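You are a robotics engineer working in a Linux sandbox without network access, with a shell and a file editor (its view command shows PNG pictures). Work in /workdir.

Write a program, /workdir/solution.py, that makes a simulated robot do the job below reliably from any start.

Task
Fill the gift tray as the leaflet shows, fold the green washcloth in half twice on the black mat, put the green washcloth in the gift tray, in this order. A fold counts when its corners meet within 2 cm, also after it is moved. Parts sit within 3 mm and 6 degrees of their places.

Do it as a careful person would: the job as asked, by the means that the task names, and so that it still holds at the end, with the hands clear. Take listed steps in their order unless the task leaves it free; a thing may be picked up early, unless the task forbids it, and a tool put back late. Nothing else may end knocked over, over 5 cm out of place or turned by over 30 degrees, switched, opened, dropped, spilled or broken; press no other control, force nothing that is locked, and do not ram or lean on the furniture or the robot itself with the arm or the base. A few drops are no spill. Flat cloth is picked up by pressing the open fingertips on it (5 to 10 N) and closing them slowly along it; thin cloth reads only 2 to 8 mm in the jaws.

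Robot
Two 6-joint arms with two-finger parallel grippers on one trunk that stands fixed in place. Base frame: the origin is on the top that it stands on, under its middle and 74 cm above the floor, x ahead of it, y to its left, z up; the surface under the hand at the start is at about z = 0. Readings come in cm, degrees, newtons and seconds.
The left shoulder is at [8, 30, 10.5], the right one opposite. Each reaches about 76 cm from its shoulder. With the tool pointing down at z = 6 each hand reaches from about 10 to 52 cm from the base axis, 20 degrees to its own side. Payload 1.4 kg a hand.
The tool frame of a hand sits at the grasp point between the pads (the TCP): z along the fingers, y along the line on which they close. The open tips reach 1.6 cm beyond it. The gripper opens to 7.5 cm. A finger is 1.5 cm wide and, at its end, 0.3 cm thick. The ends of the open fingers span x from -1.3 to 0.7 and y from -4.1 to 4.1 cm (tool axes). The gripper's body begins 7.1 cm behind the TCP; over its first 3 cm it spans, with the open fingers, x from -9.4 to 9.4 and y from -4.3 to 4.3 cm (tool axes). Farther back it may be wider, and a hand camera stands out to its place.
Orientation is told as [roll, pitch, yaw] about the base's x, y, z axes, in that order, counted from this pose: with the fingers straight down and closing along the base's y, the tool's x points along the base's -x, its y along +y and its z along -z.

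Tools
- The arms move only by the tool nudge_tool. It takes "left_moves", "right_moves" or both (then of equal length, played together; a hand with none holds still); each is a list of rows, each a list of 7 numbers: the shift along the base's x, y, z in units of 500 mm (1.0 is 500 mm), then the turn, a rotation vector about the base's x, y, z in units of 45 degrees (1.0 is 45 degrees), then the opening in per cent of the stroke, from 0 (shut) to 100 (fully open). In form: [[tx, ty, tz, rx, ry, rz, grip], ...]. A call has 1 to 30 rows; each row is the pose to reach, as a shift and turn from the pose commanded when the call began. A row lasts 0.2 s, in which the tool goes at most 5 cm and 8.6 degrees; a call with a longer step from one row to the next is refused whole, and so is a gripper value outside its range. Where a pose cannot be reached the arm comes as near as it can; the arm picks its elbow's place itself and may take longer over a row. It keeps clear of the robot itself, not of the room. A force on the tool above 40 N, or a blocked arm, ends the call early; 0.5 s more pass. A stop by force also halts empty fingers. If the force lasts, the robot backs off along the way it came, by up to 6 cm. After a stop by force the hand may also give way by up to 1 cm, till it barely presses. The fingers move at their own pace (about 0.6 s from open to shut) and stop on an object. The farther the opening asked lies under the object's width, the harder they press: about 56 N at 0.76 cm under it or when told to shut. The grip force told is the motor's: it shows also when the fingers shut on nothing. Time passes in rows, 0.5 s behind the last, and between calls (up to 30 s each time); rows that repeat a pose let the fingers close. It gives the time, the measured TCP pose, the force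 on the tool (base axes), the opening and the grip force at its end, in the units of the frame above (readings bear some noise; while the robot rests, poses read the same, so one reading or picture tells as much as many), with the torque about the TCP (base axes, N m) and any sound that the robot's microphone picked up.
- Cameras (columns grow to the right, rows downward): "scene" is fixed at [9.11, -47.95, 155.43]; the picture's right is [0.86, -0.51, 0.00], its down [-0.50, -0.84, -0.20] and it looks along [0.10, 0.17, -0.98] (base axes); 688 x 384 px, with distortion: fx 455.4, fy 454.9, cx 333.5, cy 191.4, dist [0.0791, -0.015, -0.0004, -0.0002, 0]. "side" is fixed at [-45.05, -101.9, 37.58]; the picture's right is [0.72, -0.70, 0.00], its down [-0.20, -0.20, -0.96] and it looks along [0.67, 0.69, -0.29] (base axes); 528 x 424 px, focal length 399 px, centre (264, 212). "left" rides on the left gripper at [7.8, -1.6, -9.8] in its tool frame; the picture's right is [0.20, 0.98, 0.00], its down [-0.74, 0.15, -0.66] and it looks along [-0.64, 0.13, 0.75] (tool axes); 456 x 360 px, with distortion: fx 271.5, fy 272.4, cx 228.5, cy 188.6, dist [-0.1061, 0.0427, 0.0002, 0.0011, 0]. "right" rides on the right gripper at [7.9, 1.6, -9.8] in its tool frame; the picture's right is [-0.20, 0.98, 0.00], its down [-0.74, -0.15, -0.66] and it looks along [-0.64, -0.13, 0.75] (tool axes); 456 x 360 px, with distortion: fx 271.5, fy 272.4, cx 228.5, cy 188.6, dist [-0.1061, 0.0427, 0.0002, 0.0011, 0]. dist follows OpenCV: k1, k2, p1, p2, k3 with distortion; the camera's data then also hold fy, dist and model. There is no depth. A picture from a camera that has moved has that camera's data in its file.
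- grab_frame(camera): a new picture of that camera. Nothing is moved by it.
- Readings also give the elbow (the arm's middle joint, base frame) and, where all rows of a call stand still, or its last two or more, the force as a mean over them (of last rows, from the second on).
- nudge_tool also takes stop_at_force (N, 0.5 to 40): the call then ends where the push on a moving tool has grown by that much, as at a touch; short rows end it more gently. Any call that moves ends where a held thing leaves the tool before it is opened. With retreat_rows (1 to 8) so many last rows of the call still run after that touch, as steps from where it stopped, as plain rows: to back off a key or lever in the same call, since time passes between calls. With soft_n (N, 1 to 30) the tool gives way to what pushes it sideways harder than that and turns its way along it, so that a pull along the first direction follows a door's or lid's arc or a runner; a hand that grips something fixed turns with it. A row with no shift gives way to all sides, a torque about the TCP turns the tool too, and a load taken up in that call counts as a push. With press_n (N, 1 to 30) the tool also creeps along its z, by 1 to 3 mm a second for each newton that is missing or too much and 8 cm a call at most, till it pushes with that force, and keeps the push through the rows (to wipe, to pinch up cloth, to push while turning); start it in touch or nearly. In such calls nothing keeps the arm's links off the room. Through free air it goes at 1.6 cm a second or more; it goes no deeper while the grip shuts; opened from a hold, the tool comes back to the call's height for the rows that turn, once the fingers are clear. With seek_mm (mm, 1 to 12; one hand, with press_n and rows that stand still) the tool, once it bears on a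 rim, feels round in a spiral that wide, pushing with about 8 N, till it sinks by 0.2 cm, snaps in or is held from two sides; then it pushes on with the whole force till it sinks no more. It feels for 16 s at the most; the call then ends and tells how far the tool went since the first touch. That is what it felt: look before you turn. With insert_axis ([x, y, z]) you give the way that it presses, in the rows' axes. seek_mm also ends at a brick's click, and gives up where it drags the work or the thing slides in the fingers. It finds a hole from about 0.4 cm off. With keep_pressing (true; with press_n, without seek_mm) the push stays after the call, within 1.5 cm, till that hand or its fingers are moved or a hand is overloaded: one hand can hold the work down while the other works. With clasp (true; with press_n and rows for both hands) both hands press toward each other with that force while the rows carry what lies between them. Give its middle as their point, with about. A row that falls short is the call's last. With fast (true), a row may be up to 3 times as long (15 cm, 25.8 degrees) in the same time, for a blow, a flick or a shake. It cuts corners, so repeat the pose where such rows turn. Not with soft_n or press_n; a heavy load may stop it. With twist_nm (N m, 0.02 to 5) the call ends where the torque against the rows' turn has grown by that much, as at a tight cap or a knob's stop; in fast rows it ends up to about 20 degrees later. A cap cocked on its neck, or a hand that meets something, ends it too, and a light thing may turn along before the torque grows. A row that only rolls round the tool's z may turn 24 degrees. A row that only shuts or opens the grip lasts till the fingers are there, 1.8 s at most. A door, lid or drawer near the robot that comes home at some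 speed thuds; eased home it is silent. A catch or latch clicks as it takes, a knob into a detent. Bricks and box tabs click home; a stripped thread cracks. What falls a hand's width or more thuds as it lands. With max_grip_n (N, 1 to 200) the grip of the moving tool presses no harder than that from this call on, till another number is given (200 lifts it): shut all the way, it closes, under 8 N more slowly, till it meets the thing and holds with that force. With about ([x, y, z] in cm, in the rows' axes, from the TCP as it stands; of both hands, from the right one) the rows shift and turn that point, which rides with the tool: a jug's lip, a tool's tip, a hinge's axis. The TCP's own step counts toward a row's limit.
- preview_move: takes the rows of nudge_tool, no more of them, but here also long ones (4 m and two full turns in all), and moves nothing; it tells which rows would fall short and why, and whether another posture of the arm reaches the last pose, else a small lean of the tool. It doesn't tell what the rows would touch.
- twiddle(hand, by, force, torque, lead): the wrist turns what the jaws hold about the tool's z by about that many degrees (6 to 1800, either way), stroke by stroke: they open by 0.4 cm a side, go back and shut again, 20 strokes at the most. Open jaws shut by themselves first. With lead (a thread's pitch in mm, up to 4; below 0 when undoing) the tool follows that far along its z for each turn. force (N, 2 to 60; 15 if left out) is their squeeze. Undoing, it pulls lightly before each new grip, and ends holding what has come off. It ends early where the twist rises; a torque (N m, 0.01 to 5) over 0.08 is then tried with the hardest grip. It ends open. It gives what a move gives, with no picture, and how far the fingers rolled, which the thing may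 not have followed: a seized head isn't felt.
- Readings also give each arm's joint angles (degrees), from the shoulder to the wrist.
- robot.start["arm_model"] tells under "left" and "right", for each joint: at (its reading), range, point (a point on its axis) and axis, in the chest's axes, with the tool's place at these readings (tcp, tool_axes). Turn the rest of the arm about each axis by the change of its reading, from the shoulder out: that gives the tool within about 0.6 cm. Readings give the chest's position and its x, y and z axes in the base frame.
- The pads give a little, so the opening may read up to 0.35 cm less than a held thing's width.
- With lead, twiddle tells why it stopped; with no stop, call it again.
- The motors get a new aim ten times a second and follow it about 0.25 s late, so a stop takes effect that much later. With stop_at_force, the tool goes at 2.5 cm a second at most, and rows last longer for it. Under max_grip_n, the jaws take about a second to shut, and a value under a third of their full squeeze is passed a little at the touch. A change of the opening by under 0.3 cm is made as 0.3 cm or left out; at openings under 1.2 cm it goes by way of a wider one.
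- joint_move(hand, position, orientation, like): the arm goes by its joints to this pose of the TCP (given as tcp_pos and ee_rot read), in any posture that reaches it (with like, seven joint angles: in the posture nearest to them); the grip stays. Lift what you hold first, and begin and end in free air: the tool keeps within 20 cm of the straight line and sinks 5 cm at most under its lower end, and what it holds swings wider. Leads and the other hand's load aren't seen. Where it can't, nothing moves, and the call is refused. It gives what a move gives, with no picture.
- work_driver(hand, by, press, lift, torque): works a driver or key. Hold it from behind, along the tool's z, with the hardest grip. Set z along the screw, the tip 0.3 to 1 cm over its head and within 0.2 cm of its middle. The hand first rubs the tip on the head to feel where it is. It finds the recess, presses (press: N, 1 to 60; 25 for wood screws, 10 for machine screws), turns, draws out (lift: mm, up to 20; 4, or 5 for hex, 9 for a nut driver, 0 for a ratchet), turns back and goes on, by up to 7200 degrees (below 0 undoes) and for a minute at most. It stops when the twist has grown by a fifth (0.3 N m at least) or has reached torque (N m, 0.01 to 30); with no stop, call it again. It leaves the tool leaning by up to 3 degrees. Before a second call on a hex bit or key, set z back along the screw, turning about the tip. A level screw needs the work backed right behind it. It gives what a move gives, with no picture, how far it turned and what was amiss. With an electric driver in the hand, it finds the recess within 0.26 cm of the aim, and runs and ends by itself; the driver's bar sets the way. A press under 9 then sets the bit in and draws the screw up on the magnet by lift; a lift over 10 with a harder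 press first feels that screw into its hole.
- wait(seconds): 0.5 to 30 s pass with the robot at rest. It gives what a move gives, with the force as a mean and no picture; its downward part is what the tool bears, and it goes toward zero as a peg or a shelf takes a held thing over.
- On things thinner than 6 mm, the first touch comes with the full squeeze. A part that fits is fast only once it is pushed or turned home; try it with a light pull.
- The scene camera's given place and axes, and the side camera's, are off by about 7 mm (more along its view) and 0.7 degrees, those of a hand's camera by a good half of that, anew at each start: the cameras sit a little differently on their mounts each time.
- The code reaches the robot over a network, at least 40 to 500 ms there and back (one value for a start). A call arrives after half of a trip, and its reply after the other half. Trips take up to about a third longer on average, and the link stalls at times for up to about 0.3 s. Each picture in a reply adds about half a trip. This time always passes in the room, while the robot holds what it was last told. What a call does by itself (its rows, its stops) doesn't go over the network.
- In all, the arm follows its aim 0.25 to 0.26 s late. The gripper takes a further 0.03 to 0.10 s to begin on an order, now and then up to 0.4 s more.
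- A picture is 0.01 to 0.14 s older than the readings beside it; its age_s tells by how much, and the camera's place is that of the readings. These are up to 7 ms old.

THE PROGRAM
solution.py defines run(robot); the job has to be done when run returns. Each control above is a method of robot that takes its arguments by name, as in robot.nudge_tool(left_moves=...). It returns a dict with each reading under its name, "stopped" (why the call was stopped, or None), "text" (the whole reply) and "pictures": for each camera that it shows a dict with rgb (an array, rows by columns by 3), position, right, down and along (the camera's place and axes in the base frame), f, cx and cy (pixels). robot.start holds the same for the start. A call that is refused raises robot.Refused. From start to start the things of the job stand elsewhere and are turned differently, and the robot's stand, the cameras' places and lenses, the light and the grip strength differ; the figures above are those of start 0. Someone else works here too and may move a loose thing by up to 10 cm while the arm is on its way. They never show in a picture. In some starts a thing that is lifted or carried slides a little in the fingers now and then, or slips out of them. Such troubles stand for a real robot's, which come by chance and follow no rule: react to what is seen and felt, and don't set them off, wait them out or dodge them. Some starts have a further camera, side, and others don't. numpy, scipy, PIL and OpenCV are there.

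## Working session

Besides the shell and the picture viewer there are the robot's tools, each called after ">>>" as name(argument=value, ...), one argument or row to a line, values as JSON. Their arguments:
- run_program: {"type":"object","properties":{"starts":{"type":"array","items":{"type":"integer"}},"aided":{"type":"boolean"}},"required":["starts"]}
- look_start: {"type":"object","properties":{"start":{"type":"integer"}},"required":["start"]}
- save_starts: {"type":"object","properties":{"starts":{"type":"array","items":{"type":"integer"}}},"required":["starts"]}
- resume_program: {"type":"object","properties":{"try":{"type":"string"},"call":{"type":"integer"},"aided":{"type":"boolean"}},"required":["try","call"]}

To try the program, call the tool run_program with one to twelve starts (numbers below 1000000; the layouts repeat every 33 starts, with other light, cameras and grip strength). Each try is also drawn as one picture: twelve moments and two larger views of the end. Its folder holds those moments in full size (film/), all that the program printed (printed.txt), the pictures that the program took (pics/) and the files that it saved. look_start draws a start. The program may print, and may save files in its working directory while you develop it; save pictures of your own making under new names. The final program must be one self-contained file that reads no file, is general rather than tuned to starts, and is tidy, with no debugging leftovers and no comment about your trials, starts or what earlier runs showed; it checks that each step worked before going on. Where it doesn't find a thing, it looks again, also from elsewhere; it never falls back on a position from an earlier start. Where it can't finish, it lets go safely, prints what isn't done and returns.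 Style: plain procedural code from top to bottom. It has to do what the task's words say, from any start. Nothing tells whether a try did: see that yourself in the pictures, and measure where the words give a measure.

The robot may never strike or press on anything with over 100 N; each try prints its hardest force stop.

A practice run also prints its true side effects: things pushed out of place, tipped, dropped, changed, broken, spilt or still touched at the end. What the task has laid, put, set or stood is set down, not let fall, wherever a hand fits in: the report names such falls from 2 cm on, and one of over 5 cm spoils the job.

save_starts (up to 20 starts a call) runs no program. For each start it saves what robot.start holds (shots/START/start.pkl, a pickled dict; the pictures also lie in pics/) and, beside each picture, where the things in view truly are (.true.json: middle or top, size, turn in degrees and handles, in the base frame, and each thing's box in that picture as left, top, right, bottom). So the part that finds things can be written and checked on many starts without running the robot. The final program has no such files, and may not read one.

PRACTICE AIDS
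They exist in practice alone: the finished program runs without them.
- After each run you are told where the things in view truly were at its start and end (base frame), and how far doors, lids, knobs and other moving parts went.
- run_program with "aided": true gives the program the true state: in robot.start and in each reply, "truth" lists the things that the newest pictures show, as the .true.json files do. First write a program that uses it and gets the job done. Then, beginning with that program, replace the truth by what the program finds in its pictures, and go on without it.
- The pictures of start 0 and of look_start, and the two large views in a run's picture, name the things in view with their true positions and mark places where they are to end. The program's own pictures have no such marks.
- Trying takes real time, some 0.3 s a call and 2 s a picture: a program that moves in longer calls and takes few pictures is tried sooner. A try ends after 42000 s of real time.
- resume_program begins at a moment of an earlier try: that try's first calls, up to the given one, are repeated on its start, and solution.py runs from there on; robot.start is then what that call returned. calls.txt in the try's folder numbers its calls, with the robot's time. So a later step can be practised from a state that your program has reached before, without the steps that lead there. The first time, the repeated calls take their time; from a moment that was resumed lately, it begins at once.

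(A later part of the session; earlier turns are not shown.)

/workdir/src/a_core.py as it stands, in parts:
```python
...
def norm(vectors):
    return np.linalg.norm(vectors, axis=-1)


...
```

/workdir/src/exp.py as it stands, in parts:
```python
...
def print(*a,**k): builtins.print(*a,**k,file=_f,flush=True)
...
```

>>> run_program(
  starts=[436,437,438,439,440,441,442,443,444,445,446,447],
)

```text
start 436: the program ran to its end; ended at 397 s after 229 calls; force stops 0; side effects: none; picture: runs/046_start436/film.png
truly, at the start (base frame, cm): votive glass middle [7.6, -49.4, 1.8], turned 15.0 degrees; pink votive candle middle [24.3, -59.5, 3.4], turned -118.0 degrees; votive glass middle [12.1, -61.0, 1.8], turned 4.0 degrees; cream votive candle middle [12.7, -69.1, 3.4], turned -143.0 degrees; votive glass middle [36.8, -55.9, 1.8], turned 22.0 degrees; purple votive candle middle [45.4, -64.7, 3.4], turned 74.0 degrees; votive glass middle [44.8, -55.3, 1.8], turned 179.0 degrees; blue votive candle middle [32.1, -69.5, 3.4], turned -28.0 degrees; green washcloth middle [29.9, 1.4, 0.6], its own corners [[14.9, 15.6, 0.6], [15.6, -12.5, 0.6], [44.0, -12.3, 0.6], [43.3, 15.8, 0.6]], 100% lying open; black mat top [29.8, 1.5, 0.3], turned -90.0 degrees; gift tray top [28.8, -28.4, 0.6], turned -90.0 degrees; probe thermometer middle [9.4, -80.0, 0.9], turned 0.0 degrees; jar lid middle [12.2, -88.8, 8.4], turned -150.0 degrees; candle jar middle [12.2, -88.8, 4.5], turned -150.0 degrees; copper tray middle [9.5, -89.5, 0.7], turned -88.0 degrees; plastic beaker middle [4.9, -90.0, 3.5], turned -58.0 degrees
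truly, at the end (base frame, cm): votive glass middle [31.8, -42.3, 3.4], turned 99.0 degrees; pink votive candle middle [19.7, -42.2, 5.5], turned -60.0 degrees; votive glass middle [25.7, -42.2, 3.4], turned 88.0 degrees; cream votive candle middle [25.7, -42.1, 5.5], turned -63.0 degrees; votive glass middle [37.8, -42.4, 3.4], turned 62.0 degrees; purple votive candle middle [31.7, -42.4, 5.5], turned 115.0 degrees; votive glass middle [19.8, -42.2, 3.4], turned -159.0 degrees; blue votive candle middle [37.8, -42.4, 5.5], turned 45.0 degrees; green washcloth middle [29.0, -27.8, 2.1], its own corners [[23.6, -34.9, 3.6], [23.6, -34.8, 0.9], [22.9, -35.3, 1.4], [24.0, -35.8, 1.6]], 26% lying open; black mat top [29.8, 1.5, 0.3], turned -90.0 degrees; gift tray top [28.8, -28.4, 0.6], turned -90.0 degrees; probe thermometer middle [9.4, -80.0, 0.9], turned 0.0 degrees; jar lid middle [12.2, -88.8, 8.4], turned -150.0 degrees; candle jar middle [12.2, -88.8, 4.5], turned -150.0 degrees; copper tray middle [9.5, -89.5, 0.7], turned -88.0 degrees; gift tray middle [28.8, -32.0, 1.4], turned -90.0 degrees
truly, parts that move: unit button slides from 0 (shut) to 1 (open) mm: -0 at the start, -0 to -0 on the way, -0 at the end; hold button slides from 0 (shut) to 1 (open) mm: -0 at the start, -0 to -0 on the way, -0 at the end; power button slides from 0 (shut) to 1 (open) mm: -0 at the start, -0 to -0 on the way, -0 at the end
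Done: the tray is filled and the folded washcloth lies in it.

start 437: the program ran to its end; ended at 585 s after 289 calls; force stops 0; side effects: none; picture: runs/046_start437/film.png
truly, at the start (base frame, cm): votive glass middle [23.3, -69.3, 1.8], turned -24.0 degrees; pink votive candle middle [9.8, -55.6, 3.4], turned 87.0 degrees; votive glass middle [25.9, -51.5, 1.8], turned 64.0 degrees; cream votive candle middle [0.4, -43.3, 3.4], turned 121.0 degrees; votive glass middle [1.1, -61.5, 1.8], turned 84.0 degrees; purple votive candle middle [34.1, -51.8, 3.4], turned 17.0 degrees; votive glass middle [48.1, -71.1, 1.8], turned 167.0 degrees; blue votive candle middle [41.9, -56.6, 3.4], turned -45.0 degrees; green washcloth middle [29.9, 1.4, 0.6], its own corners [[14.9, 15.6, 0.6], [15.6, -12.5, 0.6], [44.0, -12.3, 0.6], [43.3, 15.8, 0.6]], 100% lying open; black mat top [29.8, 1.5, 0.3], turned -90.0 degrees; gift tray top [28.8, -28.4, 0.6], turned -90.0 degrees; probe thermometer middle [9.4, -80.0, 0.9], turned 0.0 degrees; jar lid middle [12.2, -88.8, 8.4], turned -150.0 degrees; candle jar middle [12.2, -88.8, 4.5], turned -150.0 degrees; gift tray middle [28.8, -32.0, 1.4], turned -90.0 degrees; copper tray middle [9.5, -89.5, 0.7], turned -88.0 degrees
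truly, at the end (base frame, cm): votive glass middle [37.8, -42.3, 3.4], turned 43.0 degrees; pink votive candle middle [19.9, -42.3, 5.5], turned 170.0 degrees; votive glass middle [25.9, -42.4, 3.4], turned 106.0 degrees; cream votive candle middle [25.9, -42.4, 5.5], turned -101.0 degrees; votive glass middle [31.8, -42.3, 3.4], turned -176.0 degrees; purple votive candle middle [31.9, -42.3, 5.5], turned 55.0 degrees; votive glass middle [19.9, -42.3, 3.4], turned -160.0 degrees; blue votive candle middle [37.7, -42.3, 5.5], turned -9.0 degrees; green washcloth middle [28.5, -27.5, 2.0], its own corners [[23.0, -34.1, 3.2], [23.1, -34.7, 0.9], [23.2, -35.2, 1.3], [23.2, -35.5, 1.8]], 26% lying open; black mat top [29.8, 1.5, 0.3], turned -90.0 degrees; gift tray top [28.8, -28.4, 0.6], turned -90.0 degrees; probe thermometer middle [9.4, -80.0, 0.9], turned 0.0 degrees; jar lid middle [12.2, -88.8, 8.4], turned -150.0 degrees; candle jar middle [12.2, -88.8, 4.5], turned -150.0 degrees; copper tray middle [9.5, -89.5, 0.7], turned -88.0 degrees; gift tray middle [28.8, -32.0, 1.4], turned -90.0 degrees
truly, parts that move: unit button slides from 0 (shut) to 1 (open) mm: -0 at the start, -0 to -0 on the way, -0 at the end; hold button slides from 0 (shut) to 1 (open) mm: -0 at the start, -0 to -0 on the way, -0 at the end; power button slides from 0 (shut) to 1 (open) mm: -0 at the start, -0 to -0 on the way, -0 at the end
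Done: the tray is filled and the folded washcloth lies in it.

start 438: the program ran to its end; ended at 453 s after 242 calls; force stops 0; side effects: none; picture: runs/046_start438/film.png
truly, at the start (base frame, cm): votive glass middle [5.9, -63.2, 1.8], turned -97.0 degrees; pink votive candle middle [30.2, -59.1, 3.4], turned -178.0 degrees; votive glass middle [33.0, -66.5, 1.8], turned -140.0 degrees; cream votive candle middle [4.7, -43.1, 3.4], turned -55.0 degrees; votive glass middle [2.0, -52.2, 1.8], turned 96.0 degrees; purple votive candle middle [40.8, -68.4, 3.4], turned -91.0 degrees; votive glass middle [45.3, -53.0, 1.8], turned 72.0 degrees; blue votive candle middle [17.1, -56.5, 3.4], turned 179.0 degrees; green washcloth middle [29.9, 1.4, 0.6], its own corners [[14.9, 15.6, 0.6], [15.6, -12.5, 0.6], [44.0, -12.3, 0.6], [43.3, 15.8, 0.6]], 100% lying open; black mat top [29.8, 1.5, 0.3], turned -90.0 degrees; gift tray top [28.8, -28.4, 0.6], turned -90.0 degrees; gift tray middle [28.8, -32.0, 1.4], turned -90.0 degrees; leaflet middle [56.7, -25.0, 13.3], turned -90.0 degrees; candle lid middle [72.8, -39.0, 8.2], turned 110.0 degrees; finished candle middle [72.8, -39.0, 4.3], turned 110.0 degrees; waxed wick middle [72.0, -55.9, 6.5], turned 90.0 degrees
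truly, at the end (base frame, cm): votive glass middle [37.8, -42.2, 3.4], turned -7.0 degrees; pink votive candle middle [19.7, -42.2, 5.5], turned -129.0 degrees; votive glass middle [19.8, -42.2, 3.4], turned -112.0 degrees; cream votive candle middle [25.8, -42.2, 5.5], turned 65.0 degrees; votive glass middle [31.7, -42.3, 3.4], turned -165.0 degrees; purple votive candle middle [31.7, -42.4, 5.5], turned -44.0 degrees; votive glass middle [25.8, -42.3, 3.4], turned 99.0 degrees; blue votive candle middle [37.7, -42.3, 5.5], turned -115.0 degrees; green washcloth middle [29.1, -27.1, 2.1], its own corners [[24.0, -34.3, 3.5], [23.9, -34.5, 0.9], [23.8, -35.1, 1.3], [24.3, -35.0, 1.9]], 26% lying open; black mat top [29.8, 1.5, 0.3], turned -90.0 degrees; gift tray top [28.8, -28.4, 0.6], turned -90.0 degrees; gift tray middle [28.8, -32.0, 1.4], turned -90.0 degrees; leaflet middle [56.7, -25.0, 13.3], turned -90.0 degrees; candle lid middle [72.8, -39.0, 8.2], turned 110.0 degrees; finished candle middle [72.8, -39.0, 4.3], turned 110.0 degrees; waxed wick middle [72.0, -55.9, 6.5], turned 90.0 degrees
truly, parts that move: unit button slides from 0 (shut) to 1 (open) mm: -0 at the start, -0 to -0 on the way, -0 at the end; hold button slides from 0 (shut) to 1 (open) mm: -0 at the start, -0 to -0 on the way, -0 at the end; power button slides from 0 (shut) to 1 (open) mm: -0 at the start, -0 to -0 on the way, -0 at the end
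Done: the tray is filled and the folded washcloth lies in it.

start 439: the program ran to its end; ended at 391 s after 235 calls; force stops 0; side effects: none; picture: runs/046_start439/film.png
truly, at the start (base frame, cm): votive glass middle [20.8, -64.0, 1.8], turned 147.0 degrees; pink votive candle middle [41.6, -61.8, 3.4], turned -100.0 degrees; votive glass middle [16.6, -54.9, 1.8], turned -114.0 degrees; cream votive candle middle [6.9, -48.9, 3.4], turned 20.0 degrees; votive glass middle [30.2, -51.2, 1.8], turned -49.0 degrees; purple votive candle middle [63.3, -56.8, 3.4], turned 91.0 degrees; votive glass middle [47.2, -53.3, 1.8], turned -33.0 degrees; blue votive candle middle [32.9, -65.4, 3.4], turned 155.0 degrees; green washcloth middle [29.9, 1.4, 0.6], its own corners [[14.9, 15.6, 0.6], [15.6, -12.5, 0.6], [44.0, -12.3, 0.6], [43.3, 15.8, 0.6]], 100% lying open; black mat top [29.8, 1.5, 0.3], turned -90.0 degrees; gift tray top [28.8, -28.4, 0.6], turned -90.0 degrees; probe thermometer middle [9.4, -80.0, 0.9], turned 0.0 degrees; jar lid middle [12.2, -88.8, 8.4], turned -150.0 degrees; candle jar middle [12.2, -88.8, 4.5], turned -150.0 degrees; copper tray middle [9.5, -89.5, 0.7], turned -88.0 degrees; plastic beaker middle [4.9, -90.0, 3.5], turned -58.0 degrees
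truly, at the end (base frame, cm): votive glass middle [37.8, -42.3, 3.4], turned -147.0 degrees; pink votive candle middle [19.8, -42.3, 5.5], turned -78.0 degrees; votive glass middle [31.8, -42.4, 3.4], turned -47.0 degrees; cream votive candle middle [25.7, -42.3, 5.5], turned 103.0 degrees; votive glass middle [25.8, -42.2, 3.4], turned -10.0 degrees; purple votive candle middle [31.8, -42.3, 5.5], turned 123.0 degrees; votive glass middle [19.8, -42.3, 3.4], turned -5.0 degrees; blue votive candle middle [37.8, -42.3, 5.5], turned -132.0 degrees; green washcloth middle [28.9, -27.1, 2.0], its own corners [[23.1, -34.4, 3.6], [23.7, -34.2, 0.9], [23.1, -34.6, 1.4], [23.1, -34.8, 1.9]], 26% lying open; black mat top [29.8, 1.5, 0.3], turned -90.0 degrees; gift tray top [28.8, -28.4, 0.6], turned -90.0 degrees; probe thermometer middle [9.4, -80.0, 0.9], turned 0.0 degrees; jar lid middle [12.2, -88.8, 8.4], turned -150.0 degrees; candle jar middle [12.2, -88.8, 4.5], turned -150.0 degrees; copper tray middle [9.5, -89.5, 0.7], turned -88.0 degrees; gift tray middle [28.8, -32.0, 1.4], turned -90.0 degrees
truly, parts that move: unit button slides from 0 (shut) to 1 (open) mm: -0 at the start, -0 to -0 on the way, -0 at the end; hold button slides from 0 (shut) to 1 (open) mm: -0 at the start, -0 to -0 on the way, -0 at the end; power button slides from 0 (shut) to 1 (open) mm: -0 at the start, -0 to -0 on the way, -0 at the end
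Done: the tray is filled and the folded washcloth lies in it.

start 440: the program ran to its end; ended at 384 s after 230 calls; force stops 0; side effects: none; picture: runs/046_start440/film.png
truly, at the start (base frame, cm): votive glass middle [45.0, -70.2, 1.8], turned -4.0 degrees; pink votive candle middle [39.4, -58.7, 3.4], turned -59.0 degrees; votive glass middle [5.5, -47.8, 1.8], turned -130.0 degrees; cream votive candle middle [37.5, -51.3, 3.4], turned 83.0 degrees; votive glass middle [15.1, -52.8, 1.8], turned -149.0 degrees; purple votive candle middle [30.7, -61.0, 3.4], turned 167.0 degrees; votive glass middle [28.1, -71.2, 1.8], turned -75.0 degrees; blue votive candle middle [11.9, -64.5, 3.4], turned 26.0 degrees; green washcloth middle [30.2, 0.7, 0.6], its own corners [[14.9, 14.6, 0.6], [16.2, -13.5, 0.6], [44.6, -12.7, 0.6], [43.3, 15.4, 0.6]], 100% lying open; black mat top [29.8, 1.5, 0.3], turned -90.0 degrees; gift tray top [28.8, -28.4, 0.6], turned -90.0 degrees; probe thermometer middle [9.4, -80.0, 0.9], turned 0.0 degrees; jar lid middle [12.2, -88.8, 8.4], turned -150.0 degrees; candle jar middle [12.2, -88.8, 4.5], turned -150.0 degrees; gift tray middle [28.8, -32.0, 1.4], turned -90.0 degrees; copper tray middle [9.5, -89.5, 0.7], turned -88.0 degrees
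truly, at the end (base frame, cm): votive glass middle [19.9, -42.3, 3.4], turned 20.0 degrees; pink votive candle middle [19.9, -42.3, 5.5], turned -17.0 degrees; votive glass middle [31.8, -42.2, 3.4], turned -37.0 degrees; cream votive candle middle [25.8, -42.3, 5.5], turned 126.0 degrees; votive glass middle [37.9, -42.4, 3.4], turned -78.0 degrees; purple votive candle middle [31.8, -42.2, 5.5], turned -141.0 degrees; votive glass middle [25.8, -42.2, 3.4], turned -12.0 degrees; blue votive candle middle [37.9, -42.3, 5.5], turned 107.0 degrees; green washcloth middle [29.2, -27.4, 2.0], its own corners [[23.5, -34.2, 3.6], [23.6, -34.5, 0.9], [23.1, -34.5, 1.8], [24.1, -35.1, 1.9]], 26% lying open; black mat top [29.8, 1.5, 0.3], turned -90.0 degrees; gift tray top [28.8, -28.4, 0.6], turned -90.0 degrees; probe thermometer middle [9.4, -80.0, 0.9], turned 0.0 degrees; jar lid middle [12.2, -88.8, 8.4], turned -150.0 degrees; candle jar middle [12.2, -88.8, 4.5], turned -150.0 degrees; copper tray middle [9.5, -89.5, 0.7], turned -88.0 degrees; gift tray middle [28.8, -32.0, 1.4], turned -90.0 degrees
truly, parts that move: unit button slides from 0 (shut) to 1 (open) mm: -0 at the start, -0 to -0 on the way, -0 at the end; hold button slides from 0 (shut) to 1 (open) mm: -0 at the start, -0 to -0 on the way, -0 at the end; power button slides from 0 (shut) to 1 (open) mm: -0 at the start, -0 to -0 on the way, -0 at the end
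Done: the tray is filled and the folded washcloth lies in it.

start 441: the program ran to its end; ended at 426 s after 283 calls; force stops 0; side effects: none; picture: runs/046_start441/film.png
truly, at the start (base frame, cm): votive glass middle [33.2, -68.7, 1.8], turned 73.0 degrees; pink votive candle middle [35.1, -57.0, 3.4], turned 92.0 degrees; votive glass middle [9.2, -55.7, 1.8], turned -161.0 degrees; cream votive candle middle [10.8, -66.2, 3.4], turned -68.0 degrees; votive glass middle [52.0, -59.1, 1.8], turned -170.0 degrees; purple votive candle middle [57.1, -51.0, 3.4], turned -74.0 degrees; votive glass middle [43.8, -52.1, 1.8], turned 131.0 degrees; blue votive candle middle [18.9, -55.1, 3.4], turned 35.0 degrees; green washcloth middle [29.9, 1.4, 0.6], its own corners [[14.9, 15.6, 0.6], [15.6, -12.5, 0.6], [44.0, -12.3, 0.6], [43.3, 15.8, 0.6]], 100% lying open; black mat top [29.8, 1.5, 0.3], turned -90.0 degrees; gift tray top [28.8, -28.4, 0.6], turned -90.0 degrees; probe thermometer middle [9.4, -80.0, 0.9], turned 0.0 degrees; jar lid middle [12.2, -88.8, 8.4], turned -150.0 degrees; candle jar middle [12.2, -88.8, 4.5], turned -150.0 degrees; copper tray middle [9.5, -89.5, 0.7], turned -88.0 degrees; plastic beaker middle [4.9, -90.0, 3.5], turned -58.0 degrees
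truly, at the end (base frame, cm): votive glass middle [25.8, -42.3, 3.4], turned 126.0 degrees; pink votive candle middle [20.0, -42.3, 5.5], turned 134.0 degrees; votive glass middle [31.8, -42.4, 3.4], turned -80.0 degrees; cream votive candle middle [25.7, -42.3, 5.5], turned 13.0 degrees; votive glass middle [19.9, -42.3, 3.4], turned -137.0 degrees; purple votive candle middle [31.7, -42.3, 5.5], turned -80.0 degrees; votive glass middle [37.8, -42.3, 3.4], turned 167.0 degrees; blue votive candle middle [37.7, -42.2, 5.5], turned 97.0 degrees; green washcloth middle [29.1, -27.2, 2.0], its own corners [[23.6, -34.2, 3.5], [24.3, -34.6, 0.9], [23.6, -34.8, 1.5], [23.8, -35.3, 1.9]], 26% lying open; black mat top [29.8, 1.5, 0.3], turned -90.0 degrees; gift tray top [28.8, -28.4, 0.6], turned -90.0 degrees; probe thermometer middle [9.4, -80.0, 0.9], turned 0.0 degrees; jar lid middle [12.2, -88.8, 8.4], turned -150.0 degrees; candle jar middle [12.2, -88.8, 4.5], turned -150.0 degrees; copper tray middle [9.5, -89.5, 0.7], turned -88.0 degrees; gift tray middle [28.8, -32.0, 1.4], turned -90.0 degrees
truly, parts that move: unit button slides from 0 (shut) to 1 (open) mm: -0 at the start, -0 to -0 on the way, -0 at the end; hold button slides from 0 (shut) to 1 (open) mm: -0 at the start, -0 to -0 on the way, -0 at the end; power button slides from 0 (shut) to 1 (open) mm: -0 at the start, -0 to -0 on the way, -0 at the end
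Done: the tray is filled and the folded washcloth lies in it.

start 442: the program ran to its end; ended at 360 s after 218 calls; force stops 0; side effects: none; picture: runs/046_start442/film.png
truly, at the start (base frame, cm): votive glass middle [11.4, -13.8, 1.8], turned 115.0 degrees; pink votive candle middle [21.2, -30.0, 3.4], turned 126.0 degrees; votive glass middle [27.4, -20.6, 1.8], turned 86.0 degrees; cream votive candle middle [40.4, -20.9, 3.4], turned -73.0 degrees; votive glass middle [54.9, -22.4, 1.8], turned 16.0 degrees; purple votive candle middle [33.2, -41.9, 3.4], turned 178.0 degrees; votive glass middle [31.2, -30.9, 1.8], turned 52.0 degrees; blue votive candle middle [22.0, -37.7, 3.4], turned 178.0 degrees; green washcloth middle [29.9, 31.4, 0.6], its own corners [[14.9, 45.6, 0.6], [15.6, 17.5, 0.6], [44.0, 17.7, 0.6], [43.3, 45.8, 0.6]], 100% lying open; black mat top [29.8, 31.5, 0.3], turned -90.0 degrees; gift tray top [28.8, 1.6, 0.6], turned -90.0 degrees; leaflet middle [56.3, 6.6, 13.3], turned -91.0 degrees; gift tray middle [28.8, -2.0, 1.4], turned -90.0 degrees; waxed wick middle [72.0, -30.7, 6.5], turned 90.0 degrees; waxed wick middle [72.0, -25.9, 6.5], turned 90.0 degrees; waxed wick middle [72.0, -35.5, 6.5], turned 90.0 degrees
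truly, at the end (base frame, cm): votive glass middle [25.7, -12.3, 3.4], turned 78.0 degrees; pink votive candle middle [19.6, -12.4, 5.5], turned 146.0 degrees; votive glass middle [19.8, -12.4, 3.4], turned 12.0 degrees; cream votive candle middle [25.7, -12.2, 5.5], turned -88.0 degrees; votive glass middle [31.7, -12.3, 3.4], turned 7.0 degrees; purple votive candle middle [31.7, -12.4, 5.5], turned -158.0 degrees; votive glass middle [37.7, -12.3, 3.4], turned 53.0 degrees; blue votive candle middle [37.6, -12.3, 5.5], turned -155.0 degrees; green washcloth middle [29.4, 3.0, 2.0], its own corners [[24.2, -4.2, 3.0], [24.0, -4.4, 0.9], [23.9, -4.7, 1.7], [24.5, -4.5, 2.3]], 26% lying open; black mat top [29.8, 31.5, 0.3], turned -90.0 degrees; gift tray top [28.8, 1.6, 0.6], turned -90.0 degrees; gift tray middle [28.8, -2.0, 1.4], turned -90.0 degrees; leaflet middle [56.3, 6.6, 13.3], turned -91.0 degrees; waxed wick middle [72.0, -30.7, 6.5], turned 90.0 degrees; waxed wick middle [72.0, -25.9, 6.5], turned 90.0 degrees; waxed wick middle [72.0, -35.5, 6.5], turned 90.0 degrees
truly, parts that move: power button slides from 0 (shut) to 1 (open) mm: -0 at the start, -0 to -0 on the way, -0 at the end; unit button slides from 0 (shut) to 1 (open) mm: -0 at the start, -0 to -0 on the way, -0 at the end; hold button slides from 0 (shut) to 1 (open) mm: -0 at the start, -0 to -0 on the way, -0 at the end
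Done: the tray is filled and the folded washcloth lies in it.

start 443: the program ran to its end; ended at 468 s after 224 calls; force stops 0; side effects: none; picture: runs/046_start443/film.png
truly, at the start (base frame, cm): votive glass middle [27.6, -71.9, 1.8], turned -5.0 degrees; pink votive candle middle [13.2, -56.8, 3.4], turned -3.0 degrees; votive glass middle [20.9, -61.3, 1.8], turned 79.0 degrees; cream votive candle middle [55.8, -54.8, 3.4], turned -159.0 degrees; votive glass middle [22.1, -52.6, 1.8], turned 134.0 degrees; purple votive candle middle [40.2, -62.1, 3.4], turned -21.0 degrees; votive glass middle [30.7, -54.0, 1.8], turned 100.0 degrees; blue votive candle middle [39.3, -53.4, 3.4], turned 31.0 degrees; green washcloth middle [29.9, 1.4, 0.6], its own corners [[14.9, 15.6, 0.6], [15.6, -12.5, 0.6], [44.0, -12.3, 0.6], [43.3, 15.8, 0.6]], 100% lying open; black mat top [29.8, 1.5, 0.3], turned -90.0 degrees; gift tray top [28.8, -28.4, 0.6], turned -90.0 degrees; probe thermometer middle [9.4, -80.0, 0.9], turned 0.0 degrees; jar lid middle [12.2, -88.8, 8.4], turned -150.0 degrees; candle jar middle [12.2, -88.8, 4.5], turned -150.0 degrees; gift tray middle [28.8, -32.0, 1.4], turned -90.0 degrees; copper tray middle [9.5, -89.5, 0.7], turned -88.0 degrees
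truly, at the end (base frame, cm): votive glass middle [25.8, -42.3, 3.4], turned 58.0 degrees; pink votive candle middle [19.8, -42.2, 5.5], turned 73.0 degrees; votive glass middle [37.8, -42.4, 3.4], turned 143.0 degrees; cream votive candle middle [25.9, -42.3, 5.5], turned -134.0 degrees; votive glass middle [31.7, -42.3, 3.4], turned -171.0 degrees; purple votive candle middle [31.8, -42.3, 5.5], turned 23.0 degrees; votive glass middle [19.7, -42.3, 3.4], turned 174.0 degrees; blue votive candle middle [37.8, -42.3, 5.5], turned 83.0 degrees; green washcloth middle [28.5, -27.0, 2.0], its own corners [[23.5, -34.0, 3.2], [23.3, -34.5, 0.9], [22.8, -34.4, 1.7], [23.7, -35.2, 1.7]], 26% lying open; black mat top [29.8, 1.5, 0.3], turned -90.0 degrees; gift tray top [28.8, -28.4, 0.6], turned -90.0 degrees; probe thermometer middle [9.4, -80.0, 0.9], turned 0.0 degrees; jar lid middle [12.2, -88.8, 8.4], turned -150.0 degrees; candle jar middle [12.2, -88.8, 4.5], turned -150.0 degrees; copper tray middle [9.5, -89.5, 0.7], turned -88.0 degrees; gift tray middle [28.8, -32.0, 1.4], turned -90.0 degrees
truly, parts that move: unit button slides from 0 (shut) to 1 (open) mm: -0 at the start, -0 to -0 on the way, -0 at the end; hold button slides from 0 (shut) to 1 (open) mm: -0 at the start, -0 to -0 on the way, -0 at the end; power button slides from 0 (shut) to 1 (open) mm: -0 at the start, -0 to -0 on the way, -0 at the end
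Done: the tray is filled and the folded washcloth lies in it.

start 444: the program ran to its end; ended at 400 s after 223 calls; force stops 0; side effects: none; picture: runs/046_start444/film.png
truly, at the start (base frame, cm): votive glass middle [5.2, -51.2, 1.8], turned -110.0 degrees; pink votive candle middle [14.6, -66.6, 3.4], turned -71.0 degrees; votive glass middle [25.5, -71.1, 1.8], turned -21.0 degrees; cream votive candle middle [26.3, -60.2, 3.4], turned -26.0 degrees; votive glass middle [31.2, -52.8, 1.8], turned -174.0 degrees; purple votive candle middle [35.2, -70.6, 3.4], turned 126.0 degrees; votive glass middle [48.1, -53.2, 1.8], turned 24.0 degrees; blue votive candle middle [4.1, -43.0, 3.4], turned -138.0 degrees; green washcloth middle [29.9, 1.4, 0.6], its own corners [[14.9, 15.6, 0.6], [15.6, -12.5, 0.6], [44.0, -12.3, 0.6], [43.3, 15.8, 0.6]], 100% lying open; black mat top [29.8, 1.5, 0.3], turned -90.0 degrees; gift tray top [28.8, -28.4, 0.6], turned -90.0 degrees; gift tray middle [28.8, -32.0, 1.4], turned -90.0 degrees; leaflet middle [56.7, -25.0, 13.3], turned -90.0 degrees; candle lid middle [72.8, -39.0, 8.2], turned 110.0 degrees; finished candle middle [72.8, -39.0, 4.3], turned 110.0 degrees; waxed wick middle [72.0, -55.9, 6.5], turned 90.0 degrees
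truly, at the end (base frame, cm): votive glass middle [31.8, -42.2, 3.4], turned -19.0 degrees; pink votive candle middle [19.8, -42.3, 5.5], turned 7.0 degrees; votive glass middle [25.8, -42.3, 3.4], turned 43.0 degrees; cream votive candle middle [25.8, -42.3, 5.5], turned 30.0 degrees; votive glass middle [37.8, -42.2, 3.4], turned -132.0 degrees; purple votive candle middle [31.7, -42.2, 5.5], turned -159.0 degrees; votive glass middle [19.7, -42.3, 3.4], turned 53.0 degrees; blue votive candle middle [37.9, -42.2, 5.5], turned -15.0 degrees; green washcloth middle [28.8, -27.4, 2.0], its own corners [[23.5, -34.8, 3.4], [23.8, -34.3, 0.9], [23.6, -35.2, 1.2], [23.5, -35.3, 1.8]], 25% lying open; black mat top [29.8, 1.5, 0.3], turned -90.0 degrees; gift tray top [28.8, -28.4, 0.6], turned -90.0 degrees; gift tray middle [28.8, -32.0, 1.4], turned -90.0 degrees; leaflet middle [56.7, -25.0, 13.3], turned -90.0 degrees; candle lid middle [72.8, -39.0, 8.2], turned 110.0 degrees; finished candle middle [72.8, -39.0, 4.3], turned 110.0 degrees; waxed wick middle [72.0, -55.9, 6.5], turned 90.0 degrees
truly, parts that move: unit button slides from 0 (shut) to 1 (open) mm: -0 at the start, -0 to -0 on the way, -0 at the end; hold button slides from 0 (shut) to 1 (open) mm: -0 at the start, -0 to -0 on the way, -0 at the end; power button slides from 0 (shut) to 1 (open) mm: -0 at the start, -0 to -0 on the way, -0 at the end
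Done: the tray is filled and the folded washcloth lies in it.

start 445: the program ran to its end; ended at 242 s after 137 calls; force stops 0; side effects: none; picture: runs/046_start445/film.png
truly, at the start (base frame, cm): votive glass middle [9.9, -68.8, 1.8], turned -145.0 degrees; pink votive candle middle [39.4, -61.2, 3.4], turned 155.0 degrees; votive glass middle [59.3, -62.5, 1.8], turned 94.0 degrees; cream votive candle middle [31.2, -67.2, 3.4], turned 0.0 degrees; votive glass middle [35.0, -52.3, 1.8], turned 35.0 degrees; purple votive candle middle [31.7, -60.4, 3.4], turned 140.0 degrees; votive glass middle [60.5, -54.0, 1.8], turned 159.0 degrees; blue votive candle middle [9.9, -42.6, 3.4], turned 119.0 degrees; green washcloth middle [29.9, 1.4, 0.6], its own corners [[14.9, 15.6, 0.6], [15.6, -12.5, 0.6], [44.0, -12.3, 0.6], [43.3, 15.8, 0.6]], 100% lying open; black mat top [29.8, 1.5, 0.3], turned -90.0 degrees; gift tray top [28.8, -28.4, 0.6], turned -90.0 degrees; probe thermometer middle [9.4, -80.0, 0.9], turned 0.0 degrees; jar lid middle [12.2, -88.8, 8.4], turned -150.0 degrees; candle jar middle [12.2, -88.8, 4.5], turned -150.0 degrees; copper tray middle [9.5, -89.5, 0.7], turned -88.0 degrees; plastic beaker middle [4.9, -90.0, 3.5], turned -58.0 degrees
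truly, at the end (base frame, cm): votive glass middle [37.8, -42.3, 3.4], turned -62.0 degrees; pink votive candle middle [39.4, -61.2, 3.4], turned 155.0 degrees; votive glass middle [19.9, -42.2, 3.4], turned 114.0 degrees; cream votive candle middle [31.2, -67.2, 3.4], turned 0.0 degrees; votive glass middle [31.7, -42.3, 3.4], turned 77.0 degrees; purple votive candle middle [31.7, -60.4, 3.4], turned 140.0 degrees; votive glass middle [25.8, -42.3, 3.4], turned 154.0 degrees; blue votive candle middle [12.9, -36.8, 2.0], turned 150.0 degrees; green washcloth middle [29.9, 1.4, 0.6], its own corners [[14.9, 15.6, 0.6], [15.6, -12.5, 0.6], [44.0, -12.3, 0.6], [43.3, 15.8, 0.6]], 100% lying open; black mat top [29.8, 1.5, 0.3], turned -90.0 degrees; gift tray top [28.8, -28.4, 0.6], turned -90.0 degrees; probe thermometer middle [9.4, -80.0, 0.9], turned 0.0 degrees; jar lid middle [12.2, -88.8, 8.4], turned -150.0 degrees; candle jar middle [12.2, -88.8, 4.5], turned -150.0 degrees; copper tray middle [9.5, -89.5, 0.7], turned -88.0 degrees; gift tray middle [28.8, -32.0, 1.4], turned -90.0 degrees
truly, parts that move: unit button slides from 0 (shut) to 1 (open) mm: -0 at the start, -0 to -0 on the way, -0 at the end; hold button slides from 0 (shut) to 1 (open) mm: -0 at the start, -0 to -0 on the way, -0 at the end; power button slides from 0 (shut) to 1 (open) mm: -0 at the start, -0 to -0 on the way, -0 at the end
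Not done: fill the gift tray, fold the washcloth, fold it again, put it in the tray (there is no room to take the blue).

start 446: the program ran to its end; ended at 417 s after 251 calls; force stops 0; side effects: none; picture: runs/046_start446/film.png
truly, at the start (base frame, cm): votive glass middle [8.9, -50.4, 1.8], turned 89.0 degrees; pink votive candle middle [45.3, -65.8, 3.4], turned -150.0 degrees; votive glass middle [24.3, -59.0, 1.8], turned 54.0 degrees; cream votive candle middle [2.9, -67.0, 3.4], turned -32.0 degrees; votive glass middle [35.5, -61.1, 1.8], turned 42.0 degrees; purple votive candle middle [34.1, -52.9, 3.4], turned -52.0 degrees; votive glass middle [50.6, -56.5, 1.8], turned 45.0 degrees; blue votive candle middle [22.1, -68.5, 3.4], turned -178.0 degrees; green washcloth middle [29.9, 1.4, 0.6], its own corners [[14.9, 15.6, 0.6], [15.6, -12.5, 0.6], [44.0, -12.3, 0.6], [43.3, 15.8, 0.6]], 100% lying open; black mat top [29.8, 1.5, 0.3], turned -90.0 degrees; gift tray top [28.8, -28.4, 0.6], turned -90.0 degrees; probe thermometer middle [9.4, -80.0, 0.9], turned 0.0 degrees; jar lid middle [12.2, -88.8, 8.4], turned -150.0 degrees; candle jar middle [12.2, -88.8, 4.5], turned -150.0 degrees; copper tray middle [9.5, -89.5, 0.7], turned -88.0 degrees; plastic beaker middle [4.9, -90.0, 3.5], turned -58.0 degrees
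truly, at the end (base frame, cm): votive glass middle [37.8, -42.3, 3.4], turned 168.0 degrees; pink votive candle middle [19.8, -42.3, 5.5], turned -107.0 degrees; votive glass middle [31.7, -42.3, 3.4], turned 100.0 degrees; cream votive candle middle [25.8, -42.3, 5.5], turned 62.0 degrees; votive glass middle [25.7, -42.3, 3.4], turned 74.0 degrees; purple votive candle middle [31.7, -42.3, 5.5], turned -12.0 degrees; votive glass middle [19.8, -42.3, 3.4], turned 77.0 degrees; blue votive candle middle [37.8, -42.2, 5.5], turned -110.0 degrees; green washcloth middle [28.7, -27.3, 2.0], its own corners [[22.8, -34.4, 3.6], [23.2, -34.3, 0.9], [22.7, -34.3, 1.6], [23.3, -35.1, 1.9]], 26% lying open; black mat top [29.8, 1.5, 0.3], turned -90.0 degrees; gift tray top [28.8, -28.4, 0.6], turned -90.0 degrees; probe thermometer middle [9.4, -80.0, 0.9], turned 0.0 degrees; jar lid middle [12.2, -88.8, 8.4], turned -150.0 degrees; candle jar middle [12.2, -88.8, 4.5], turned -150.0 degrees; copper tray middle [9.5, -89.5, 0.7], turned -88.0 degrees; gift tray middle [28.8, -32.0, 1.4], turned -90.0 degrees
truly, parts that move: unit button slides from 0 (shut) to 1 (open) mm: -0 at the start, -0 to -0 on the way, -0 at the end; hold button slides from 0 (shut) to 1 (open) mm: -0 at the start, -0 to -0 on the way, -0 at the end; power button slides from 0 (shut) to 1 (open) mm: -0 at the start, -0 to -0 on the way, -0 at the end
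Done: the tray is filled and the folded washcloth lies in it.

start 447: the program ran to its end; ended at 389 s after 229 calls; force stops 0; side effects: none; picture: runs/046_start447/film.png
truly, at the start (base frame, cm): votive glass middle [47.1, -56.2, 1.8], turned -99.0 degrees; pink votive candle middle [32.6, -68.6, 3.4], turned 132.0 degrees; votive glass middle [25.3, -57.5, 1.8], turned 62.0 degrees; cream votive candle middle [4.3, -61.6, 3.4], turned -149.0 degrees; votive glass middle [44.0, -72.8, 1.8], turned -12.0 degrees; purple votive candle middle [37.5, -60.1, 3.4], turned 118.0 degrees; votive glass middle [18.5, -66.0, 1.8], turned 51.0 degrees; blue votive candle middle [14.5, -55.2, 3.4], turned 77.0 degrees; green washcloth middle [29.9, 1.4, 0.6], its own corners [[14.9, 15.6, 0.6], [15.6, -12.5, 0.6], [44.0, -12.3, 0.6], [43.3, 15.8, 0.6]], 100% lying open; black mat top [29.8, 1.5, 0.3], turned -90.0 degrees; gift tray top [28.8, -28.4, 0.6], turned -90.0 degrees; probe thermometer middle [9.4, -80.0, 0.9], turned 0.0 degrees; jar lid middle [12.2, -88.8, 8.4], turned -150.0 degrees; candle jar middle [12.2, -88.8, 4.5], turned -150.0 degrees; plastic beaker middle [4.9, -90.0, 3.5], turned -58.0 degrees; copper tray middle [9.5, -89.5, 0.7], turned -88.0 degrees
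truly, at the end (base frame, cm): votive glass middle [25.7, -42.3, 3.4], turned -67.0 degrees; pink votive candle middle [19.9, -42.3, 5.5], turned -172.0 degrees; votive glass middle [31.7, -42.3, 3.4], turned 116.0 degrees; cream votive candle middle [25.7, -42.2, 5.5], turned -56.0 degrees; votive glass middle [19.8, -42.3, 3.4], turned 55.0 degrees; purple votive candle middle [31.7, -42.3, 5.5], turned 161.0 degrees; votive glass middle [37.8, -42.3, 3.4], turned 123.0 degrees; blue votive candle middle [37.8, -42.4, 5.5], turned 148.0 degrees; green washcloth middle [28.6, -27.5, 1.8], its own corners [[23.1, -34.4, 3.3], [22.8, -34.7, 0.9], [22.5, -34.5, 1.7], [23.4, -35.5, 1.7]], 26% lying open; black mat top [29.8, 1.5, 0.3], turned -90.0 degrees; gift tray top [28.8, -28.4, 0.6], turned -90.0 degrees; probe thermometer middle [9.4, -80.0, 0.9], turned 0.0 degrees; jar lid middle [12.2, -88.8, 8.4], turned -150.0 degrees; candle jar middle [12.2, -88.8, 4.5], turned -150.0 degrees; plastic beaker middle [4.9, -90.0, 3.5], turned -58.0 degrees; copper tray middle [9.5, -89.5, 0.7], turned -88.0 degrees
truly, parts that move: unit button slides from 0 (shut) to 1 (open) mm: -0 at the start, -0 to -0 on the way, -0 at the end; hold button slides from 0 (shut) to 1 (open) mm: -0 at the start, -0 to -0 on the way, -0 at the end; power button slides from 0 (shut) to 1 (open) mm: -0 at the start, -0 to -0 on the way, -0 at the end
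Done: the tray is filled and the folded washcloth lies in it.
```

```bash
cd /workdir && cat > t105.py <<'E'
import numpy as np, itertools
C = {
436:[[23.6, -34.9, 3.6], [23.6, -34.8, 0.9], [22.9, -35.3, 1.4], [24.0, -35.8, 1.6]],
437:[[23.0, -34.1, 3.2], [23.1, -34.7, 0.9], [23.2, -35.2, 1.3], [23.2, -35.5, 1.8]],
438:[[24.0, -34.3, 3.5], [23.9, -34.5, 0.9], [23.8, -35.1, 1.3], [24.3, -35.0, 1.9]],
439:[[23.1, -34.4, 3.6], [23.7, -34.2, 0.9], [23.1, -34.6, 1.4], [23.1, -34.8, 1.9]],
440:[[23.5, -34.2, 3.6], [23.6, -34.5, 0.9], [23.1, -34.5, 1.8], [24.1, -35.1, 1.9]],
441:[[23.6, -34.2, 3.5], [24.3, -34.6, 0.9], [23.6, -34.8, 1.5], [23.8, -35.3, 1.9]],
442:[[24.2, -4.2, 3.0], [24.0, -4.4, 0.9], [23.9, -4.7, 1.7], [24.5, -4.5, 2.3]],
443:[[23.5, -34.0, 3.2], [23.3, -34.5, 0.9], [22.8, -34.4, 1.7], [23.7, -35.2, 1.7]],
444:[[23.5, -34.8, 3.4], [23.8, -34.3, 0.9], [23.6, -35.2, 1.2], [23.5, -35.3, 1.8]],
446:[[22.8, -34.4, 3.6], [23.2, -34.3, 0.9], [22.7, -34.3, 1.6], [23.3, -35.1, 1.9]],
447:[[23.1, -34.4, 3.3], [22.8, -34.7, 0.9], [22.5, -34.5, 1.7], [23.4, -35.5, 1.7]]}
for s,c in C.items():
    c=np.array(c)
    d2=max(np.linalg.norm(a[:2]-b[:2]) for a,b in itertools.combinations(c,2))
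    d3=max(np.linalg.norm(a-b) for a,b in itertools.combinations(c,2))
    adj=[np.linalg.norm(c[i]-c[j]) for i,j in ((0,3),(1,2),(0,1),(3,2))]
    print(s,'2D %.2f 3D %.2f'%(d2,d3),np.round(adj,2))
E
python3 t105.py; ls runs/046_start445 runs/046_start445/pics | head -120; tail -60 runs/046_start445/calls.txt | cut -c1-220
```

```text
436 2D 1.21 3D 2.70 [2.23 0.99 2.7  1.22]
437 2D 1.41 3D 2.38 [1.99 0.65 2.38 0.58]
438 2D 0.82 3D 2.61 [1.77 0.73 2.61 0.79]
439 2D 0.85 3D 2.77 [1.75 0.88 2.77 0.54]
440 2D 1.17 3D 2.72 [2.01 1.03 2.72 1.17]
441 2D 1.12 3D 2.72 [1.95 0.94 2.72 0.67]
442 2D 0.63 3D 2.12 [0.82 0.86 2.12 0.87]
443 2D 1.22 3D 2.36 [1.93 0.95 2.36 1.2 ]
444 2D 1.04 3D 2.57 [1.68 0.97 2.57 0.62]
446 2D 1.00 3D 2.73 [1.91 0.86 2.73 1.04]
447 2D 1.35 3D 2.44 [1.96 0.88 2.44 1.35]
runs/046_start445:
calls.txt
film
film.png
pics
printed.txt
solution.py

runs/046_start445/pics:
000_left.json
000_left.png
000_right.json
000_right.png
000_scene.json
000_scene.png
000_side.json
000_side.png
002_right.json
002_right.png
005_right.json
005_right.png
007_right.json
007_right.png
010_right.json
010_right.png
012_right.json
012_right.png
015_right.json
015_right.png
017_right.json
017_right.png
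020_right.json
020_right.png
022_right.json
022_right.png
025_right.json
025_right.png
027_right.json
027_right.png
030_right.json
030_right.png
032_right.json
032_right.png
035_right.json
035_right.png
040_right.json
040_right.png
043_right.json
043_right.png
045_right.json
045_right.png
047_right.json
047_right.png
052_right.json
052_right.png
055_right.json
055_right.png
059_right.json
059_right.png
061_right.json
061_right.png
064_right.json
064_right.png
069_right.json
069_right.png
072_right.json
072_right.png
076_right.json
076_right.png
079_right.json
079_right.png
081_right.json
081_right.png
083_right.json
083_right.png
088_right.json
088_right.png
091_right.json
091_right.png
095_right.json
095_right.png
098_right.json
098_right.png
100_right.json
100_right.png
102_right.json
102_right.png
104_right.json
104_right.png
109_right.json
109_right.png
112_right.json
112_right.png
116_right.json
116_right.png
119_right.json
119_right.png
121_right.json
121_right.png
125_right.json
125_right.png
127_right.json
127_right.png
130_right.json
130_right.png
132_right.json
132_right.png
137_right.json
137_right.png
139_right.json
139_right.png
141_right.json
141_right.png
146_right.json
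146_right.png
148_right.json
148_right.png
155_right.json
155_right.png
161_right.json
78 143.8 s grab_frame
79 145.4 s nudge_tool
80 145.7 s grab_frame
81 146.9 s nudge_tool
82 147.2 s grab_frame
83 148.6 s nudge_tool
84 148.8 s grab_frame
85 152.2 s nudge_tool
86 153.6 s nudge_tool
87 154.9 s nudge_tool
88 155.2 s grab_frame
89 161.9 s nudge_tool
90 162.2 s grab_frame
91 165.3 s nudge_tool
92 166.3 s nudge_tool
93 168.5 s nudge_tool
94 168.8 s grab_frame
95 175.1 s nudge_tool
96 175.4 s grab_frame
97 176.9 s nudge_tool
98 177.2 s grab_frame
99 179.8 s nudge_tool
100 181.1 s nudge_tool
101 182.5 s nudge_tool
102 182.8 s grab_frame
103 184.3 s nudge_tool
104 184.6 s grab_frame
105 186.0 s nudge_tool
106 186.3 s grab_frame
107 189.3 s nudge_tool
108 189.5 s grab_frame
109 193.0 s nudge_tool
110 194.0 s nudge_tool
111 196.0 s nudge_tool
112 196.2 s grab_frame
113 200.2 s nudge_tool
114 200.4 s grab_frame
115 202.0 s nudge_tool
116 202.3 s grab_frame
117 205.7 s nudge_tool
118 207.5 s nudge_tool
119 208.9 s nudge_tool
120 209.2 s grab_frame
121 216.2 s nudge_tool
122 216.5 s grab_frame
123 218.9 s nudge_tool
124 219.9 s nudge_tool
125 220.9 s nudge_tool
126 221.8 s nudge_tool
127 224.0 s nudge_tool
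128 224.3 s grab_frame
129 228.0 s nudge_tool
130 229.4 s nudge_tool
131 230.8 s nudge_tool
132 233.2 s nudge_tool
133 233.5 s grab_frame
134 237.2 s nudge_tool
135 237.5 s grab_frame
136 239.3 s nudge_tool
137 241.7 s nudge_tool
```

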